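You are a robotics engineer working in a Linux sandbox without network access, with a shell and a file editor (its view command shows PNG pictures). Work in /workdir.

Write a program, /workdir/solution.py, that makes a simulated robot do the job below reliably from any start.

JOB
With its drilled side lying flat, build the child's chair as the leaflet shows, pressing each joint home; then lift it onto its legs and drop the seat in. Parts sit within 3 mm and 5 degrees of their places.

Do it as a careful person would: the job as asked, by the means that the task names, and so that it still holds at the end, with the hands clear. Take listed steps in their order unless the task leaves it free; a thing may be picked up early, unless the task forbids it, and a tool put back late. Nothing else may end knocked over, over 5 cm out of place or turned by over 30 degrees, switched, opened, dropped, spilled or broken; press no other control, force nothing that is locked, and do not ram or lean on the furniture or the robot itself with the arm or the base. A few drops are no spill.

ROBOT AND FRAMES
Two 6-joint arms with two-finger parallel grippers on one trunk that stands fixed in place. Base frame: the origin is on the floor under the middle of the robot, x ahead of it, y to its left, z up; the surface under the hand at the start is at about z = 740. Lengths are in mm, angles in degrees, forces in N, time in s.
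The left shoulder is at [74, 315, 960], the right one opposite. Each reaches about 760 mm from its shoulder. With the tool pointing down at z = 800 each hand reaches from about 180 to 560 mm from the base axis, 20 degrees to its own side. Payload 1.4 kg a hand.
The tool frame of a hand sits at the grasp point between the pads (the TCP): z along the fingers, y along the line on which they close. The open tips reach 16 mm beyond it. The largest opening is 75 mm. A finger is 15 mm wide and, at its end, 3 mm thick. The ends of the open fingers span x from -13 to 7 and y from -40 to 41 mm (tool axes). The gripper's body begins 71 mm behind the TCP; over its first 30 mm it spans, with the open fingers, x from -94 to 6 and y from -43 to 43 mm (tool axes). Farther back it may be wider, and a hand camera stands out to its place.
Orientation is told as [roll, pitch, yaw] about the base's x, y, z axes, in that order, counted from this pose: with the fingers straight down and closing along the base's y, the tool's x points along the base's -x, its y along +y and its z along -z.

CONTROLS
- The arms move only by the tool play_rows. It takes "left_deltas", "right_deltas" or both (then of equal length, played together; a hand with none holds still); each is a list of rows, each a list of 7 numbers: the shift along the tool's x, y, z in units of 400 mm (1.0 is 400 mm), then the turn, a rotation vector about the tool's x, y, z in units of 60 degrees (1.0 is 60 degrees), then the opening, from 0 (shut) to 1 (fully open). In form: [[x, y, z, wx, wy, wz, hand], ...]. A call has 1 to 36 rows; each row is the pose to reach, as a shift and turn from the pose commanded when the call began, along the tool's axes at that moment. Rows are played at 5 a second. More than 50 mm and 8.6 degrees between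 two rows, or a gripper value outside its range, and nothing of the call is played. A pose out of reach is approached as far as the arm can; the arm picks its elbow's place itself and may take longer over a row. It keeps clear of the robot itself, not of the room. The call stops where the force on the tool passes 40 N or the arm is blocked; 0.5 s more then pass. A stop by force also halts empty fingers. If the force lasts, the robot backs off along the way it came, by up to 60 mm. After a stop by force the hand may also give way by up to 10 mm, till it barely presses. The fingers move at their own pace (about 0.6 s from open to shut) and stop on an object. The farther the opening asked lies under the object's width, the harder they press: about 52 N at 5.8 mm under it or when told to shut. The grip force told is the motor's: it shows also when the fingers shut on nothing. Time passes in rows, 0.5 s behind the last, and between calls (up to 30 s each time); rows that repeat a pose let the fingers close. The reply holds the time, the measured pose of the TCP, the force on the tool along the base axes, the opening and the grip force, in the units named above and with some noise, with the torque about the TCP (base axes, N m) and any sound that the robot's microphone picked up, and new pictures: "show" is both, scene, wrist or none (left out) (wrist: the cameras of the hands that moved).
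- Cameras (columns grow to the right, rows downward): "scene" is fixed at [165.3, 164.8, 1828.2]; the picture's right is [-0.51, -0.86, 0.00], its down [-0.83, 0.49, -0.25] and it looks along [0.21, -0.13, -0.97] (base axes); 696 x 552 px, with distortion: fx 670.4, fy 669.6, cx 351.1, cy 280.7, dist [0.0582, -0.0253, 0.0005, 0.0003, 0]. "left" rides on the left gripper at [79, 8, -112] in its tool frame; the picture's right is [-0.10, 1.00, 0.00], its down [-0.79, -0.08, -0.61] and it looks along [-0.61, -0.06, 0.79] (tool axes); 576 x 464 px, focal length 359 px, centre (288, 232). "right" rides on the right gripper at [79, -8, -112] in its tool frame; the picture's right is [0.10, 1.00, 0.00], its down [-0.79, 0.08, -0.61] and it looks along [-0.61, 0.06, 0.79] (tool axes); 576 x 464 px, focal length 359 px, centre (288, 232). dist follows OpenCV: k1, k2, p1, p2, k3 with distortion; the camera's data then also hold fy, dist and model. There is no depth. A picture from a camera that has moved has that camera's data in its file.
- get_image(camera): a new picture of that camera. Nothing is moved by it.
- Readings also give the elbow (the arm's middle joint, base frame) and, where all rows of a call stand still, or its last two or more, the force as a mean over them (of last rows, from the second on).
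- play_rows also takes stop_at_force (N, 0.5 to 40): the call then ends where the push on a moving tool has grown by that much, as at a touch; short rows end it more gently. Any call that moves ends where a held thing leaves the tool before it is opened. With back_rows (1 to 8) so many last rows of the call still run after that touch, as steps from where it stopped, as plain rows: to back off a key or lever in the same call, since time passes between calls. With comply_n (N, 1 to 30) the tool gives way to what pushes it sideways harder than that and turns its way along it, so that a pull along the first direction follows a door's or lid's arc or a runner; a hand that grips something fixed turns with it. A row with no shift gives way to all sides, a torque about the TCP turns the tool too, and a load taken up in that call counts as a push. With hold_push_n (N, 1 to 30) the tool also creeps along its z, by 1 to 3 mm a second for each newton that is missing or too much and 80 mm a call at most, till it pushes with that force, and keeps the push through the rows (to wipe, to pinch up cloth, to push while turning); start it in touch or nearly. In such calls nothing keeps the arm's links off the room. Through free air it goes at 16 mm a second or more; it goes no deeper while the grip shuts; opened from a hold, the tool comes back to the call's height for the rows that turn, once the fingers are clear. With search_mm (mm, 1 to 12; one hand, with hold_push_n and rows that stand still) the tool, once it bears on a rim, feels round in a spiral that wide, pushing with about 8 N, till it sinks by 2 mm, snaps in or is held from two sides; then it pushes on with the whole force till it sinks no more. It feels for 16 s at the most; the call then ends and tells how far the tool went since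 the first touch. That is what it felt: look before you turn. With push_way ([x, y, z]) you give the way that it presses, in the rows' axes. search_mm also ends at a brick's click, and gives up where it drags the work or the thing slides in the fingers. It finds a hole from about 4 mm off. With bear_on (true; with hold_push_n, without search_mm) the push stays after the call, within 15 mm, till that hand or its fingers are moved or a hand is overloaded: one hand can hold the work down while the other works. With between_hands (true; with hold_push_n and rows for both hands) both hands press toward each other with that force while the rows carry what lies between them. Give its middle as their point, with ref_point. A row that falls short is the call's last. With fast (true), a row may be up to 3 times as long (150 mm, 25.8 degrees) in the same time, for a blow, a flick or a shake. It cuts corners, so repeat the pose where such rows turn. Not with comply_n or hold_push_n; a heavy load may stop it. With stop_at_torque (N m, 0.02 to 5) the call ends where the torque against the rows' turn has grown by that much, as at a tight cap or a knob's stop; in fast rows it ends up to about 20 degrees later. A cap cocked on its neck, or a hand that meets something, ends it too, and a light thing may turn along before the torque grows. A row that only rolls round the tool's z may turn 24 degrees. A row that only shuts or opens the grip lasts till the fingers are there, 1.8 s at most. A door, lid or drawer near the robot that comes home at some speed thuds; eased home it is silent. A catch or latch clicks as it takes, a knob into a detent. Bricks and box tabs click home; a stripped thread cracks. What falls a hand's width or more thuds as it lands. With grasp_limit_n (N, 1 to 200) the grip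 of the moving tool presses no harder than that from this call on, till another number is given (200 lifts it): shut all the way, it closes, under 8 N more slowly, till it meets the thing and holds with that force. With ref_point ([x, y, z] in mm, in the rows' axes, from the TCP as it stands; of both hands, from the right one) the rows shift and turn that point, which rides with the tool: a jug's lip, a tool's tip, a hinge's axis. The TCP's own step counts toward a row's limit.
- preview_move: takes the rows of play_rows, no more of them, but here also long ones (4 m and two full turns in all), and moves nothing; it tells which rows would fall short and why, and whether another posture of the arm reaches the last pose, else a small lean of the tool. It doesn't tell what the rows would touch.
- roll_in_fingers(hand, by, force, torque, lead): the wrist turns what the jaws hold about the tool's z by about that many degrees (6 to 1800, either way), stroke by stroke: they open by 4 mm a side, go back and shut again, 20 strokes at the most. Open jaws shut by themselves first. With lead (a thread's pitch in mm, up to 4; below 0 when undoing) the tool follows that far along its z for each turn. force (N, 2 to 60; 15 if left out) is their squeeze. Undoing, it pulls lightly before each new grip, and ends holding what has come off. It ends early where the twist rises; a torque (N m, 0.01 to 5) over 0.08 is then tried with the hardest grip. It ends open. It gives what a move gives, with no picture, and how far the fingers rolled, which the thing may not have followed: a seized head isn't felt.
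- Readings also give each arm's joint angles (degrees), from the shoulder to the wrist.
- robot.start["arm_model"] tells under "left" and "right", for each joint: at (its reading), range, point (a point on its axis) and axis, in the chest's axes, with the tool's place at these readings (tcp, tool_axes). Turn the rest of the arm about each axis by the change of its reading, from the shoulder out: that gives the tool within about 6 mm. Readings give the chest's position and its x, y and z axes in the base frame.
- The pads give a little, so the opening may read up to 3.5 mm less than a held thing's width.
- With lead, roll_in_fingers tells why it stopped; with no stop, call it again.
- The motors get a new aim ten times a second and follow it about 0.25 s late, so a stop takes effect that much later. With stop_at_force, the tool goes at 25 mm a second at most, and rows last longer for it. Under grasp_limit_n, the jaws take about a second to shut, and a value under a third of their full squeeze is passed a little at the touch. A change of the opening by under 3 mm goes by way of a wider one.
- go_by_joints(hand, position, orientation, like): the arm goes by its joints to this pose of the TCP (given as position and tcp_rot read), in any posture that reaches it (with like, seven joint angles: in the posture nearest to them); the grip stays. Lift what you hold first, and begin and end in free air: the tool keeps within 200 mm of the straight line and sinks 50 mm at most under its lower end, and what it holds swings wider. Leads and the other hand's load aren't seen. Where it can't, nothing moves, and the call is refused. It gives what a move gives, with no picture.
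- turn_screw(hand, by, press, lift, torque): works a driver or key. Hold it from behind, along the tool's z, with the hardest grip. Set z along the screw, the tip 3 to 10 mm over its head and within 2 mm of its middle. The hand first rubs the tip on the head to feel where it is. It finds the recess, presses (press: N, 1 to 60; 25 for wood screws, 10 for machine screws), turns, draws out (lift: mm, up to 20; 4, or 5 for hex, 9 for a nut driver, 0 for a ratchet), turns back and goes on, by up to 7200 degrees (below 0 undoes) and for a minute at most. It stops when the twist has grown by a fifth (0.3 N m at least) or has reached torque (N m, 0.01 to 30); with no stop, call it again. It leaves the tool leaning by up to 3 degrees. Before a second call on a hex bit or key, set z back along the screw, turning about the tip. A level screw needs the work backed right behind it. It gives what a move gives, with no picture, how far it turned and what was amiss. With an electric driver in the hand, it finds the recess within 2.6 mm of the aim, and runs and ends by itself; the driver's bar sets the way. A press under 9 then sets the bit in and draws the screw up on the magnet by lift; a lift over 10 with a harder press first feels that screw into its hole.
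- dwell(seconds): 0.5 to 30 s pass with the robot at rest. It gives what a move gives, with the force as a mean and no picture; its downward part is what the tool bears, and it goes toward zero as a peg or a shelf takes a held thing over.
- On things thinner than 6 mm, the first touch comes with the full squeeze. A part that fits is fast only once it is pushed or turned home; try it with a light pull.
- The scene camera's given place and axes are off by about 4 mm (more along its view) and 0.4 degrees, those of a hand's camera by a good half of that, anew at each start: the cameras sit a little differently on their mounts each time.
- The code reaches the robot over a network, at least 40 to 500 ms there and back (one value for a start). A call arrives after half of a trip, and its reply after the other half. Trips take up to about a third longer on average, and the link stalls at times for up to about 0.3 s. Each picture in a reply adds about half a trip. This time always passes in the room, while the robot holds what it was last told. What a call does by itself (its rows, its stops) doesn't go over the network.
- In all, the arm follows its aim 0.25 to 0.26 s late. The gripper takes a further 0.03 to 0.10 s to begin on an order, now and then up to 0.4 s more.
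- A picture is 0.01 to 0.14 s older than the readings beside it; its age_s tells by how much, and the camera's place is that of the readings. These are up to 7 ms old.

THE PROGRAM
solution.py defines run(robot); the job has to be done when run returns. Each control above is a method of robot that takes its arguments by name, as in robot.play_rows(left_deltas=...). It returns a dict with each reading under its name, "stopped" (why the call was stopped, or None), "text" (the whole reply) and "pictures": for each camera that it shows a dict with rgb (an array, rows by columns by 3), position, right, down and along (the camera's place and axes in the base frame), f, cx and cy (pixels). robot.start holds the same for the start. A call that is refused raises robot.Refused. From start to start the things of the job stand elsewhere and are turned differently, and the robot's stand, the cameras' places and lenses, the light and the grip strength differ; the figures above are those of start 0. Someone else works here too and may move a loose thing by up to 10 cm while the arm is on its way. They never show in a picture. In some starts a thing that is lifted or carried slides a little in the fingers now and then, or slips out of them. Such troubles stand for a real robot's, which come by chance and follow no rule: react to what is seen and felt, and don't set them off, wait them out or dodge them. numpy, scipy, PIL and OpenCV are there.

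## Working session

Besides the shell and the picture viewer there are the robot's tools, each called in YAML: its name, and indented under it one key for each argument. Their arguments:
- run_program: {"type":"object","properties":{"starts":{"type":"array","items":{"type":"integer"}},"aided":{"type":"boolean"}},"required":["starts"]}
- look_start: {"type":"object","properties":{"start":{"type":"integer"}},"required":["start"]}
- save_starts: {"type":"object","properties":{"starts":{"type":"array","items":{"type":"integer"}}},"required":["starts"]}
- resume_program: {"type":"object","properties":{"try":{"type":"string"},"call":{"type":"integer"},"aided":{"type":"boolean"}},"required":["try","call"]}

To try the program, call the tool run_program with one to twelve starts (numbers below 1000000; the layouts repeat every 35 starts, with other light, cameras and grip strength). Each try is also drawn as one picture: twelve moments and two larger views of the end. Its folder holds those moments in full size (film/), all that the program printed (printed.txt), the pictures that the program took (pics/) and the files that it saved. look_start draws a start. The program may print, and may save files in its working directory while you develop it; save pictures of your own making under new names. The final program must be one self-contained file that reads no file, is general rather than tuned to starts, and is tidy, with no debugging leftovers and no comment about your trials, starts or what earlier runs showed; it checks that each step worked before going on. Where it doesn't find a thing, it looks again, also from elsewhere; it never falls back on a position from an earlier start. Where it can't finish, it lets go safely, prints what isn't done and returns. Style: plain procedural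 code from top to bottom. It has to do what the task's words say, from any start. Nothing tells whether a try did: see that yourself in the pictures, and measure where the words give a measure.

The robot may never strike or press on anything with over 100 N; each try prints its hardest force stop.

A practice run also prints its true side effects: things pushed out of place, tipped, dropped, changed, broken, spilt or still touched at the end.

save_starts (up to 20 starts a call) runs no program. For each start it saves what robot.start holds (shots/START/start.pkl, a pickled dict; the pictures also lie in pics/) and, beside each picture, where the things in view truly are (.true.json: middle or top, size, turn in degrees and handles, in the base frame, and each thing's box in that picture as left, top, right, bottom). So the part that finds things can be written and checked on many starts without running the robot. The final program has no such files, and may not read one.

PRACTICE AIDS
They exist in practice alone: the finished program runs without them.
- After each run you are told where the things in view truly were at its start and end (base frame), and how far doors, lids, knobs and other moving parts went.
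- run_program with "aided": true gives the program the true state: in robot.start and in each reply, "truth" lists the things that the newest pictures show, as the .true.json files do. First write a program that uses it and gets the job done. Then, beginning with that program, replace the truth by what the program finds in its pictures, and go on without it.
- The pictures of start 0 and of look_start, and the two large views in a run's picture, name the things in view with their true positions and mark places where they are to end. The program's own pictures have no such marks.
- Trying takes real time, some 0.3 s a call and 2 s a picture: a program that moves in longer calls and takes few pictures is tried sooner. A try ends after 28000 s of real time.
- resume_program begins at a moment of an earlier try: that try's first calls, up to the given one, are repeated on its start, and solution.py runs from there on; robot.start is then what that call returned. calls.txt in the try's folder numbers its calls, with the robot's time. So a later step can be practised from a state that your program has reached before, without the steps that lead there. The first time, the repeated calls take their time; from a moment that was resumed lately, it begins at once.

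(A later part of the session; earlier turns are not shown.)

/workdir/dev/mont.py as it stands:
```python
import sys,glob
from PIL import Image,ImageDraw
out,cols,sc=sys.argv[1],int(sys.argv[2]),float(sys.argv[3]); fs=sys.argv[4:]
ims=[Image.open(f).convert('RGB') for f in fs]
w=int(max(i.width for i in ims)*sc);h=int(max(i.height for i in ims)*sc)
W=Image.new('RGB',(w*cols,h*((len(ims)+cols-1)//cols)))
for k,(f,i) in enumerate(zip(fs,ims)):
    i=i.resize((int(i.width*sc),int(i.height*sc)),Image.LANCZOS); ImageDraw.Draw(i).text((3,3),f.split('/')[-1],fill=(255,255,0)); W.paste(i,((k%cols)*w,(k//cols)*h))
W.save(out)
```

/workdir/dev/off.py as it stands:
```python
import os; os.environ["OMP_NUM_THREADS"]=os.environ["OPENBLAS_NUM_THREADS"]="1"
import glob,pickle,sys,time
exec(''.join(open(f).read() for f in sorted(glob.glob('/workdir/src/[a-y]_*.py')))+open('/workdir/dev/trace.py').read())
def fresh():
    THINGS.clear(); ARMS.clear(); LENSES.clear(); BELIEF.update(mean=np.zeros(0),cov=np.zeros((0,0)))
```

```bash
cd /workdir; grep -E "view" runs/019_start5/notes.txt | head -20 | cut -c1-150; python3 dev/mont.py v/m.png 3 0.8 runs/019_start5/pics/00[1-4]_right.png runs/019_start5/pics/007_scene.png  runs/019_start5/v068_right.jpg; cat dev/t4.py
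```

```text
[33s c8]   view 1 scene 3 
[33s c8]   view 2 left 3 
[33s c8]   view 3 left 3 
[33s c8]   view 4 left 3 
[33s c8]   view 5 right 3 
[33s c8]   view 6 right 2 
[33s c8]   view 7 right 3 
[33s c8]   view 8 right 3 
[33s c8]   view 9 right 2 
[33s c8]   view 10 right 3 
[33s c8]   view 11 left 1 
[33s c8]   view 12 left 1 
[33s c8]   view 13 right 1 
[33s c8]   view 14 left 3 
[33s c8]   view 15 left 0 
[33s c8]   view 16 left 0 
[33s c8]   view 17 right 0 
[70s c10]   view 18 right 3 
[73s c11]   view 19 right 3 
[80s c14]   view 20 right 3 lower:0.82
exec(open('/workdir/dev/off.py').read())
os.makedirs('/tmp/t4',exist_ok=True); os.chdir('/tmp/t4')
for s in sys.argv[1:]:
    fresh(); t0=time.time(); start,out=pickle.load(open(f'/workdir/runs/{s}/survey.pkl','rb')); DEV['truth']=sum([r.get('truth',[]) for r in out],[])
    begin_belief(start); conclude(digest(start,out)); print(s,time.time()-t0)
    for n in parts_known():
        if 'dowel' not in n or n=='dowel 0': print('  ',where(n)[:2,3],round(heading(where(n))/DEG),truth(n)[:85])
```

View /workdir/v/m.png

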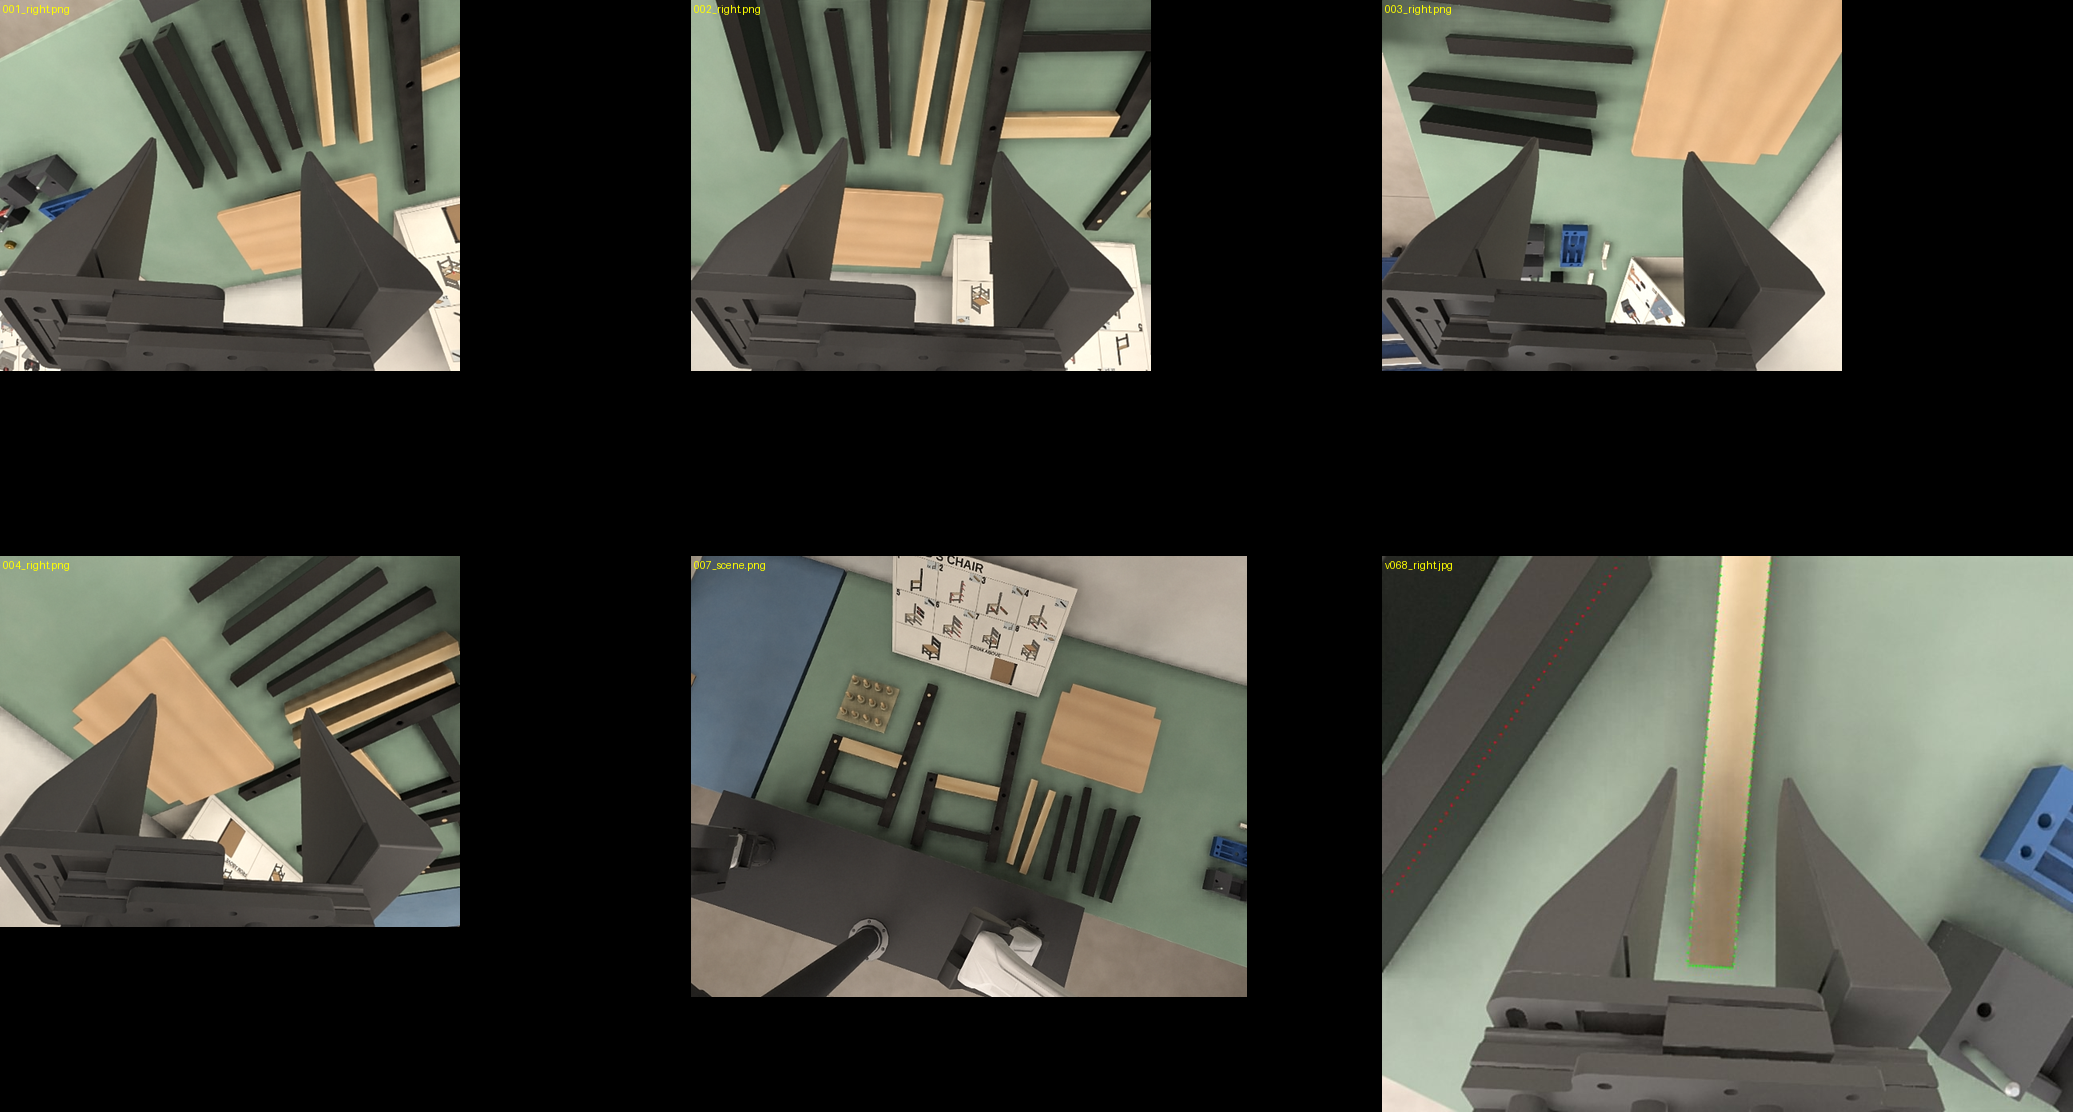

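```bash
cd /workdir; ls runs/019_start5/film; sed -n '/^\[317s/,/^\[380s/p' runs/019_start5/notes.txt | cut -c1-220;  python3 dev/mont.py v/m.png 3 0.6 runs/019_start5/v06[3-7]_right.jpg runs/019_start5/v10[0-2]_right.jpg runs/019_start5/v120_left.jpg
```

```text
00_0s.png
01_14s.png
02_33s.png
03_93s.png
04_125s.png
05_164s.png
06_211s.png
07_265s.png
08_331s.png
09_438s.png
10_548s.png
11_664s.png
[317s c106]   view 62 left 10 rail 4:0.69
[317s c106] placed 1.0 |dowel 5 T[310, -19, 764] y-135 t0 d[ -8.7 -10.2  -0. ] |lower T[426, -114, 749] y-90 t0 d[ -9.9 -11.2  -0.1]
[317s c106] CHECKPOINT dowels
[317s c106] plan rail 0 right 0.99 [1. 0. 0.] [-2.  0.  0.] [-37.  51.  83.  45.   1. -60.] [  0.  24. 132.  23.   1.   6.]
[331s c108]   view 63 right 7 rail 2:0.59
[334s c109] ease right [-0.12 -1.3  -0.96] [-0.16  0.21  0.02 -0.18  0.16 -0.11] bias [ 0.09 -0.11  0.02 -0.02 -0.08  0.09] F [-1.7 -0.3 -0.2]
[334s c109]   view 64 right 7 
[337s c110] ease right [-0.44  0.26  0.49] [ 0.04 -0.2   0.14 -0.03 -0.14  0.08] bias [ 0.07 -0.03 -0.04 -0.01 -0.03  0.05] F [-0.7 -0.6 -0.3]
[338s c111] grasped rail 0 17.3 |rail 0 T[301, -297, 758] y-94 t90 d[-10.8 -11.    0.1]
[341s c112]   view 65 right 8 rail 0:1.00
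[341s c112] lifted |rail 0 T[300, -297, 800] y-94 t90 d[-10.4 -10.    0.6] [ 289.02 -306.92  803.17] [ 0.7  0.3 -1.6] (array([-0.56, -0.33,  2.49]), np.float64(0.769824))
[350s c114] ease right [ 0.03 -0.62  1.35] [-0.17 -0.29  0.16 -0.14 -0.05 -0.08] bias [ 0.19  0.17 -0.15  0.09  0.01  0.11] F [ 6.8 -4.  -1.9]
[350s c114]   view 66 right 4 rail 4:0.00 rail 0:1.00
[352s c115] ease right [0.06 0.42 1.3 ] [ 0.1  -0.28  0.18 -0.   -0.1   0.17] bias [ 0.19  0.17 -0.15  0.09  0.01  0.11] F [0.1 0.2 0.2]
[354s c116] ease right [ 0.09  0.49 -0.47] [ 0.03  0.14 -0.18  0.15 -0.18  0.24] bias [ 0.07 -0.03 -0.04 -0.01 -0.03  0.05] F [ 0.9 -1.2 -1.2]
[358s c118]   view 67 right 5 rail 4:0.00
[358s c118] plan rail 0 right 0.78 [ 0.82  0.   -0.57] [-2.  0. 30.] [ 52.  16. 118.   3.  41.  39.] [-65.  49. 102.  28. -34.  93.]
[367s c119]   view 68 right 2 rail 4:0.00
[370s c120] ease right [ 0.04 -0.09  1.76] [ 0.12 -0.45  0.27 -0.14  0.1   0.23] bias [-0.02  0.33 -0.26  0.1  -0.11 -0.13] F [ 1.9 -7.  -3. ]
[370s c120]   view 69 right 2 rail 4:0.00
[373s c121] ease right [-0.55 -1.11  0.18] [-0.09  0.17 -0.32  0.33 -0.12 -0.09] bias [ 0.02  0.26 -0.13 -0.03 -0.06 -0.09] F [-0.6  2.3  0.9]
[374s c122] grasped rail 0 17.3 |rail 0 T[379, -585, 758] y-65 t90 d[-12.  -10.5   0.1]
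[377s c123]   view 70 right 3 rail 4:0.19 rail 5:0.00 rail 0:1.00
[377s c123] lifted |rail 0 T[379, -585, 805] y-64 t90 d[-11.4 -10.2   0.5] [ 339.81 -608.54  807.87] [-1.4  3.9  0.5] (array([23.94, -0.87, 19.63]), np.float64(0.769824))
[387s c125]   view 71 right 7 rail 0:0.99
[392s c126]   view 72 right 7 rail 0:0.99
[392s c127]   view 73 left 10 rail 0:1.00
[392s c127] look [-0.45 -0.4  43.89] [0.42 0.44 0.44] 1.0 1.0 |rail 0 T[398, -18, 913] y90 t1 d[ -9.2 -11.   -0.2] |lower T[426, -114, 749] y-90 t0 d[ -9.9 -11.   -0. ]
[395s c128] ease right [-0.16  0.76  0.25] [ 0.16  0.16 -0.35  0.41  0.05  0.2 ] bias [-0.1   0.15  0.12 -0.32 -0.1  -0.23] F [1.5 4.1 0.1]
[395s c128]   view 74 right 7 tray:0.52 rail 0:0.96
[395s c129]   view 75 left 10 rail 0:1.00
[395s c129] look [-0.54  0.77 30.05] [0.35 0.38 0.4 ] 1.0 1.0 |rail 0 T[396, -17, 899] y91 t0 d[ -8.3 -11.   -0.1] |lower T[426, -114, 749] y-90 t0 d[ -9.9 -11.   -0. ]
[398s c130] ease right [-0.07  0.21  0.06] [ 0.    0.06 -0.14  0.17  0.03  0.05] bias [-0.1   0.1   0.22 -0.43 -0.12 -0.27] F [ 1.   1.4 -0.6]
[398s c130]   view 76 right 7 tray:0.48 rail 0:0.96
[398s c131]   view 77 left 10 rail 0:1.00
[398s c131] look [-0.16 -0.02 30.  ] [0.31 0.35 0.37] 1.0 1.0 |rail 0 T[397, -18, 899] y91 t0 d[ -9.1 -10.7  -0.1] |lower T[426, -114, 749] y-90 t0 d[-10. -11.  -0.]
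[401s c132] ease right [ 0.4   0.61 -0.89] [-0.05  0.25 -0.09 -0.14  0.01  0.09] bias [-0.1   0.1   0.22 -0.43 -0.12 -0.27] F [-0.9 -1.2 -0.8]
[401s c132] entered [ 0.37  0.72 13.11] |rail 0 T[397, -17, 882] y91 t0 d[ -8.6 -11.3   0. ]
[403s c133] ease right [ 0.62 -0.28  2.38] [-0.06 -0.25 -0.08  0.05  0.21 -0.19] bias [-0.1   0.1   0.22 -0.43 -0.12 -0.27] F [-1.1  0.   0.4]
[403s c133] entered [ 1.34 -0.38  0.4 ] |rail 0 T[397, -18, 869] y91 t0 d[ -8.2 -11.2   0.3]
[405s c134] ease right [ 0.02  0.45 -0.06] [-0.04  0.15 -0.36  0.46 -0.08  0.05] bias [ 0.02  0.26 -0.13 -0.03 -0.06 -0.09] F [-0.7 -0.4  0.6]
[409s c136]   view 78 right 8 
[409s c137]   view 79 left 9 
[409s c137] placed 0.93 [ 0.35  0.25  1.16 -0.04 -0.01 -1.16] |rail 0 T[398, -18, 869] y89 t0 d[ -9.5 -10.5   0.2] |lower T[426, -114, 749] y-90 t0 d[-10.  -10.8   0.1]
[409s c137] plan rail 0 right 0.28 [ 0.34  0.   -0.94] [  0.   0. 102.] [42. 31. 66. 66. 14. 44.] [42. 30. 67. 66. 14. 43.]
[426s c140]   view 80 right 13 
[428s c141] ease right [-0.51  0.79  0.77] [ 0.03  0.33 -0.72  0.57 -0.02  0.18] bias [-0.   -0.    0.45 -0.49 -0.05 -0.24] F [-3.1 -2.8 -2.2]
[428s c141]   view 81 right 12 
[432s c142] ease right [-0.73  1.1  -0.52] [ 0.06  0.2  -0.22  0.12 -0.12 -0.17] bias [-0.03 -0.08  0.53 -0.54 -0.   -0.17] F [ 1.3  0.5 -0.5]
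[433s c143] grasped rail 0 17.3 |rail 0 T[397, -17, 869] y89 t0 d[ -8.3 -11.8   0.2]
[435s c144] ease right [ 0.28 -0.21  0.91] [-0.12 -0.08 -0.06 -0.01 -0.03 -0.18] bias [-0.03 -0.08  0.53 -0.54 -0.   -0.17] F [1.6 2.  2.6]
[435s c144]   view 82 right 12 rail 0:1.00
[435s c144] twisted [ 0.42  0.09  0.91 -0.14 -0.25  0.  ] |rail 0 T[397, -18, 869] y91 t0 d[ -7.9 -10.7  -0. ] |lower T[426, -114, 749] y-90 t0 d[ -9.3 -10.8   0.1]
[438s c145]    >> heard: snap
[438s c145] press 12 [ 2.1   1.61 12.74] [386.5  -28.7  967.23]
[443s c148]   view 83 right 13 
[443s c148] squared 1.0 [-0.1   0.04 -0.13 -0.01 -0.01  0.53] |rail 0 T[397, -18, 868] y91 t0 d[ -9.  -10.5  -0.1] |lower T[425, -114, 749] y-90 t0 d[ -8.9 -10.6   0.1]
[443s c148] CHECKPOINT rail
[443s c148] plan rail 1 right 1.88 [ 0.82  0.   -0.57] [ -2.   0. -60.] [-13.  38. 129.  10. -54.  96.] [ 11.  18. 150. -24.   7.  12.]
[448s c149]   view 84 right 9 lower:0.58
[451s c150] ease right [-2.31 -0.2  -0.97] [ 0.03 -0.16  0.55 -0.35 -0.02 -0.24] bias [-0.05  0.05  0.1  -0.26  0.01  0.02] F [ 0.8  0.2 -1.8]
[451s c150]   view 85 right 9 lower:0.52
[454s c151] ease right [-0.7  -0.17 -0.86] [ 0.03  0.17  0.14 -0.23  0.17  0.22] bias [-0.07 -0.02  0.04 -0.17 -0.06 -0.07] F [ 1.1  0.6 -2.3]
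[456s c152] grasped rail 1 17.3 |rail 1 T[314, -254, 758] y-90 t90 d[-10.1 -10.3   0.1]
[458s c153]   view 86 right 7 rail 1:0.98
[458s c153] lifted |rail 1 T[312, -255, 806] y-90 t90 d[ -9.9 -10.3   0. ] [ 361.09 -265.85  806.92] [ 0.  -0.1 -3. ] (array([ 48.82,   0.11, -32.98]), np.float64(0.769824))
[465s c154]   view 87 right 8 lower:0.68 rail 1:0.98
[473s c155]   view 88 right 8 lower:0.68 rail 1:0.98
[473s c156]   view 89 left 9 rail 4:0.00 rail 1:1.00
[473s c156] look [-0.11  0.37 48.49] [0.26 0.16 0.24] 1.0 0.91 |rail 1 T[396, -209, 917] y166 t1 d[-10.  -10.6   0.5] |lower T[425, -114, 749] y-90 t0 d[ -9.2 -10.8  -0. ]
[476s c157] ease right [ 0.41 -0.36  1.54] [-0.13 -0.3   0.01  0.12 -0.02  0.  ] bias [ 0.03  0.19  0.03 -0.25 -0.04 -0.07] F [ 0.1  0.  -0.3]
[476s c157]   view 90 right 7 rail 1:1.00
[476s c158]   view 91 left 9 rail 4:0.00 rail 1:0.97
[476s c158] look [ 0.65 -1.32 31.23] [0.22 0.15 0.21] 0.97 0.87 |rail 1 T[398, -211, 900] y165 t0 d[ -9.7 -11.    0.2] |lower T[425, -114, 749] y-90 t0 d[ -9.2 -10.8  -0. ]
[478s c159] ease right [ 0.68 -0.25 -0.54] [ 0.04  0.14  0.08 -0.52 -0.07  0.25] bias [ 0.    0.1  -0.02  0.11  0.01 -0.25] F [ 1.4 -0.9 -1.9]
[478s c159]   view 92 right 7 rail 1:1.00
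[478s c160]   view 93 left 9 rail 4:0.00 rail 1:0.89
[478s c160] look [ 0.24  0.41 29.32] [0.19 0.13 0.19] 0.89 0.89 |rail 1 T[398, -210, 898] y165 t0 d[-10.2 -10.5   0.3] |lower T[425, -114, 749] y-90 t0 d[ -9.2 -10.8  -0. ]
[481s c161] ease right [ 1.09 -0.22 -0.01] [ 0.06 -0.   -0.06 -0.29  0.1   0.06] bias [ 0.    0.1  -0.02  0.11  0.01 -0.25] F [ 1.1 -0.6 -1. ]
[481s c161] entered [ 1.37 -0.36 13.99] |rail 1 T[399, -210, 883] y165 t0 d[-10.4 -10.8  -0. ]
[484s c162] ease right [0.3  0.19 2.12] [-0.08 -0.07 -0.36  0.87 -0.37 -0.37] bias [ 0.    0.1  -0.02  0.11  0.01 -0.25] F [ 1.  -1.5 -1.2]
[484s c162] entered [0.29 0.54 0.13] |rail 1 T[398, -210, 869] y165 t1 d[ -9.9 -10.9   0.1]
[486s c163] ease right [ 0.04  0.06 -0.11] [-0.02 -0.03  0.13 -0.28  0.01  0.28] bias [-0.07 -0.02  0.04 -0.17 -0.06 -0.07] F [0.  0.7 0.4]
[489s c165]   view 94 right 6 
[489s c166]   view 95 left 8 rail 4:0.14
[489s c166] placed 0.93 [ 0.17  0.1   0.92  0.02 -0.09  0.33] |rail 1 T[398, -210, 869] y165 t0 d[-10.3 -10.5  -0. ] |lower T[425, -114, 749] y-90 t0 d[ -9.3 -10.7   0. ]
[489s c166] plan rail 1 right 0.48 [ 0.34  0.   -0.94] [  0.   0. 102.] [ 13.  12.  93.  65. -17. -59.] [16.  7. 99. 53.  6. 18.]
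[505s c168]   view 96 right 13 
[508s c169] ease right [-0.05  0.2   0.9 ] [ 0.06 -0.05 -0.13  0.06 -0.06  0.19] bias [-0.12  0.02  0.14 -0.21 -0.01 -0.22] F [-0.2  0.1  0.5]
[508s c169]   view 97 right 13 
[511s c170] ease right [ 0.8  -1.75 -0.74] [-0.28 -0.05  0.27 -0.36 -0.09 -0.03] bias [-0.    0.04  0.03 -0.07  0.02 -0.21] F [-3.   0.4 -1.4]
[512s c171] grasped rail 1 17.3 |rail 1 T[398, -210, 869] y165 t0 d[-10.  -10.4   0.1]
[519s c172] ease right [ 0.01 -0.65  0.92] [-0.12 -0.08 -0.09  0.11 -0.19 -0.06] bias [-0.    0.04  0.03 -0.07  0.02 -0.21] F [2.7 1.5 2.3]
[519s c172]   view 98 right 6 rail 1:1.00
[519s c172] twisted [-0.08 -0.24  1.03  0.4   0.33  0.4 ] |rail 1 T[398, -210, 869] y90 t0 d[-10.8 -10.7   0.1] |lower T[425, -113, 749] y-90 t0 d[ -9.6 -11.5   0.1]
[522s c173]    >> heard: snap
[522s c173] press 12 [-0.28 -0.2   9.98] [ 385.85 -221.69  967.77]
[527s c176]   view 99 right 6 
[527s c176] squared 1.0 [ 0.03 -0.02  0.06 -0.04  0.01 -0.27] |rail 1 T[397, -210, 868] y90 t0 d[-10.1 -10.4   0.2] |lower T[425, -114, 749] y-90 t0 d[-10.  -10.5   0.1]
[527s c176] CHECKPOINT rail
[527s c176] plan rail 2 right 1.01 [1. 0. 0.] [-11.   0.   0.] [-47.  37. 109.  33.   2. -64.] [-10.  25. 130.  23.   1.  -9.]
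[539s c177]   view 100 right 8 seat:0.54 rail 4:0.00 rail 3:0.56
[542s c178] ease right [-1.15 -0.13  0.13] [-0.16 -0.13  0.16  0.07 -0.12 -0.32] bias [ 0.13  0.14 -0.09 -0.12  0.12  0.04] F [-0.2 -0.5 -0.1]
[542s c178]   view 101 right 6 rail 4:0.00 rail 3:0.70
[545s c179] ease right [ 0.26 -0.25  0.18] [ 0.04  0.   -0.08  0.04  0.1   0.01] bias [ 0.11  0.14 -0.06 -0.14  0.08  0.04] F [ 1.6 -0.1  0.9]
[546s c180] grasped rail 2 17.0 |-
[548s c181]   view 102 right 8 rail 4:0.00 rail 2:1.00
[548s c181] lifted |- [ 291.79 -363.05  802.59] [-0.1  0.5 -1.4] (array([-0.22,  0.25, 11.08]), np.float64(0.384912))
[556s c183] ease right [ 0.43 -0.13  0.56] [ 0.02  0.05 -0.22  0.21  0.15  0.18] bias [ 0.1   0.1   0.1  -0.28 -0.03 -0.09] F [-0.5  0.3 -0.2]
[556s c183]   view 103 right 3 rail 4:0.00 rail 2:0.88
[559s c184] ease right [ 1.05 -0.44  0.58] [-0.03  0.09 -0.36  0.25 -0.05  0.06] bias [ 0.1   0.1   0.1  -0.28 -0.03 -0.09] F [-1.2  0.7  0.2]
[561s c185] ease right [ 0.09  0.38 -0.4 ] [ 0.13  0.23 -0.27  0.29  0.08  0.11] bias [ 0.11  0.14 -0.06 -0.14  0.08  0.04] F [ 1.1 -2.1  2.3]
[564s c187]   view 104 right 4 rail 4:0.00
[564s c187] plan rail 2 right 0.8 [ 0.82  0.   -0.57] [-11.   0.  60.] [ 67.   4. 123.  22.  49.  56.] [-85.  45. 111.  33. -32.  75.]
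[573s c188]   view 105 right 3 rail 4:0.39
[576s c189] ease right [-0.82 -0.85 -0.11] [-0.08  0.2  -0.3   0.25 -0.01  0.  ] bias [ 0.17 -0.02  0.19 -0.34  0.08  0.04] F [-0.7 -0.3  0.2]
[576s c189]   view 106 right 2 rail 4:0.00
[579s c190] ease right [-0.87  0.62  0.2 ] [-0.03 -0.18  0.25 -0.09  0.11 -0.05] bias [ 0.19  0.05  0.09 -0.31  0.04  0.05] F [-0.1 -0.3 -0.2]
[580s c191] grasped rail 2 17.0 |-
[583s c192]   view 107 right 2 rail 4:0.02 rail 2:1.00
[583s c192] lifted |- [ 203.29 -608.95  807.09] [-0.2 -0.4 -2.3] (array([43.35,  0.74, 43.91]), np.float64(0.384912))
[597s c194]   view 108 right 12 rail 2:1.00
[602s c195]   view 109 right 12 tray:0.67 rail 2:1.00
[602s c196]   view 110 left 13 rail 4:0.62 rail 2:1.00
[602s c196] look [10.14  1.96 46.42] [0.35 0.57 0.31] 1.0 0.96 |- |lower T[425, -114, 749] y-90 t0 d[ -9.7 -10.2   0.1]
[606s c197] ease right [-1.3   1.78  0.79] [ 0.3   0.11 -0.28  0.2   0.19  0.26] bias [-0.02 -0.03  0.28 -0.45 -0.09 -0.13] F [0.  6.4 1.3]
[606s c197]   view 111 right 13 rail 2:1.00
[606s c198]   view 112 left 13 rail 4:0.50 rail 2:0.99
[606s c198] look [-1.07  1.72 30.5 ] [0.27 0.46 0.28] 0.99 0.9 |- |lower T[425, -114, 749] y-90 t0 d[ -9.7 -10.1   0.1]
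[608s c199] ease right [-0.77  0.32  0.22] [ 0.01 -0.29  0.31 -0.34 -0.12 -0.06] bias [-0.03  0.17  0.07 -0.21 -0.01 -0.09] F [-0.8  1.1  2. ]
[608s c199]   view 113 right 13 rail 2:1.00
[608s c200]   view 114 left 13 rail 4:0.56 rail 2:1.00
[608s c200] look [ 0.13  1.13 30.58] [0.23 0.39 0.24] 1.0 0.92 |- |lower T[425, -114, 749] y-90 t0 d[ -9.7 -10.2   0.1]
[611s c201] ease right [ 0.68  1.04 -1.23] [-0.22  0.22  0.01 -0.45 -0.3  -0.39] bias [0.12 0.02 0.06 0.11 0.2  0.19] F [-0.6  2.1  0.8]
[611s c201]   view 115 right 13 rail 2:1.00
[611s c202]   view 116 left 13 rail 4:0.50 rail 2:1.00
[611s c202] look [-0.02  0.95 28.76] [0.21 0.34 0.22] 1.0 0.92 |- |lower T[425, -114, 749] y-90 t0 d[ -9.7 -10.2   0.1]
[613s c203] ease right [ 0.58 -0.45 -1.08] [ 0.07  0.3  -0.07  0.12  0.32  0.31] bias [ 0.08 -0.19  0.11  0.02 -0.03 -0.03] F [-0.9 -3.4 -2.5]
[613s c203]   view 117 right 13 rail 2:1.00
[613s c204]   view 118 left 13 rail 4:0.50 rail 2:1.00
[613s c204] look [-0.06  0.03 29.19] [0.19 0.31 0.2 ] 1.0 0.92 |- |lower T[425, -114, 749] y-90 t0 d[ -9.7 -10.1   0.1]
[616s c205] ease right [-1.28 -0.59  1.4 ] [ 0.26 -0.08 -0.4   0.95  0.08  0.41] bias [ 0.08 -0.19  0.11  0.02 -0.03 -0.03] F [0.5 0.7 0.1]
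[616s c205] entered [-1.69 -1.16 15.37] |-
[619s c206] ease right [-1.28  0.35  2.06] [ 0.4  -0.27 -0.14  0.41  0.26  0.24] bias [ 0.08 -0.19  0.11  0.02 -0.03 -0.03] F [ 0.3 -6.1 -2.1]
[619s c206] entered [-0.66  0.58  0.1 ] |-
[621s c207] ease right [-0.14  0.82 -0.02] [ 0.25  0.33 -0.38  0.37  0.29  0.34] bias [ 0.19  0.05  0.09 -0.31  0.04  0.05] F [0.3 2.  1.5]
[624s c209]   view 119 right 14 
[624s c210]   view 120 left 12 rail 4:0.62
[624s c210] placed 0.99 [0.08 0.22 1.16 0.   0.02 0.22] |- |lower T[424, -113, 749] y-90 t0 d[ -9.3 -10.7   0.2]
[624s c210] plan rail 2 right 0.2 [ 0.34  0.   -0.94] [  0.   0. 102.] [51. 16. 87. 63. 16. 52.] [51. 16. 87. 62. 16. 52.]
[633s c212]   view 121 right 15 
[636s c213] ease right [-1.6   2.35  0.25] [ 0.36  0.17 -0.3   0.14  0.05  0.43] bias [-0.1  -0.09  0.33 -0.42 -0.   -0.29] F [2.  3.3 1.2]
[636s c213]   view 122 right 15 
[640s c214] ease right [-0.21  0.08  0.11] [ 0.02 -0.   -0.01  0.02  0.12  0.01] bias [-0.11 -0.09  0.33 -0.43 -0.05 -0.3 ] F [-1.1 -1.9 -1.6]
[641s c215] grasped rail 2 17.0 |-
[643s c216] ease right [ 0.27 -0.06  1.04] [-0.01 -0.06 -0.14  0.06  0.11 -0.26] bias [-0.11 -0.09  0.33 -0.43 -0.05 -0.3 ] F [0.6 2.7 1.9]
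[643s c216]   view 123 right 15 rail 2:1.00
[643s c216] twisted [0.06 0.01 0.87 0.01 0.04 0.2 ] |- |lower T[424, -113, 749] y-90 t0 d[ -9.  -10.8   0. ]
[646s c217]    >> heard: snap
[646s c217] press 12 [-0.05  1.52 12.55] [299.02 -29.07 968.53]
[651s c220]   view 124 right 15 
[651s c220] squared 0.99 [-0.02  0.07  0.01 -0.01 -0.    0.1 ] |- |lower T[424, -113, 749] y-90 t0 d[ -9.4 -11.    0.1]
[651s c220] CHECKPOINT rail
[651s c220] plan rail 3 right 1.2 [ 0.82  0.   -0.57] [-11.   0. -60.] [-21.  32. 146.  10. -54.  82.] [-20.  24. 139. -17. -12. -17.]
[660s c221]   view 125 right 7 rail 4:0.03
[664s c222] ease right [-0.68  0.11  0.33] [-0.13 -0.2   0.18 -0.   -0.02 -0.18] bias [-0.    0.08  0.19 -0.43 -0.03 -0.15] F [ 0.1  0.6 -0.3]
[664s c222]   view 126 right 7 rail 4:0.43 rail 5:0.51 rail 3:0.01
[664s c222] Traceback (most recent call last):
  File "solution.py", line 1690, in run
    try: main(Logged(robot))
         ~~~~^^^^^^^^^^^^^^^
  File "solution.py", line 1682, in main
    for k in (0,1,2,3,5,4): fit_rail(robot,k); checkpoint('rail')
                            ~~~~~~~~^^^^^^^^^
  File "solution.py", line 1608, in fit_rail
    stand_rail(robot, k)
    ~~~~~~~~~~^^^^^^^^^^
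  File "solution.py", line 1573, in stand_rail
    hand = grasp(robot, plan)
  File "solution.py", line 1305, in grasp
    raise Mishap(f"{name} is not where it was")
<run_path>.Mishap: rail 3 is not where it was

[664s c222] wall 1067.19 cpu 119.15
[664s c222] CHECKPOINT end
```

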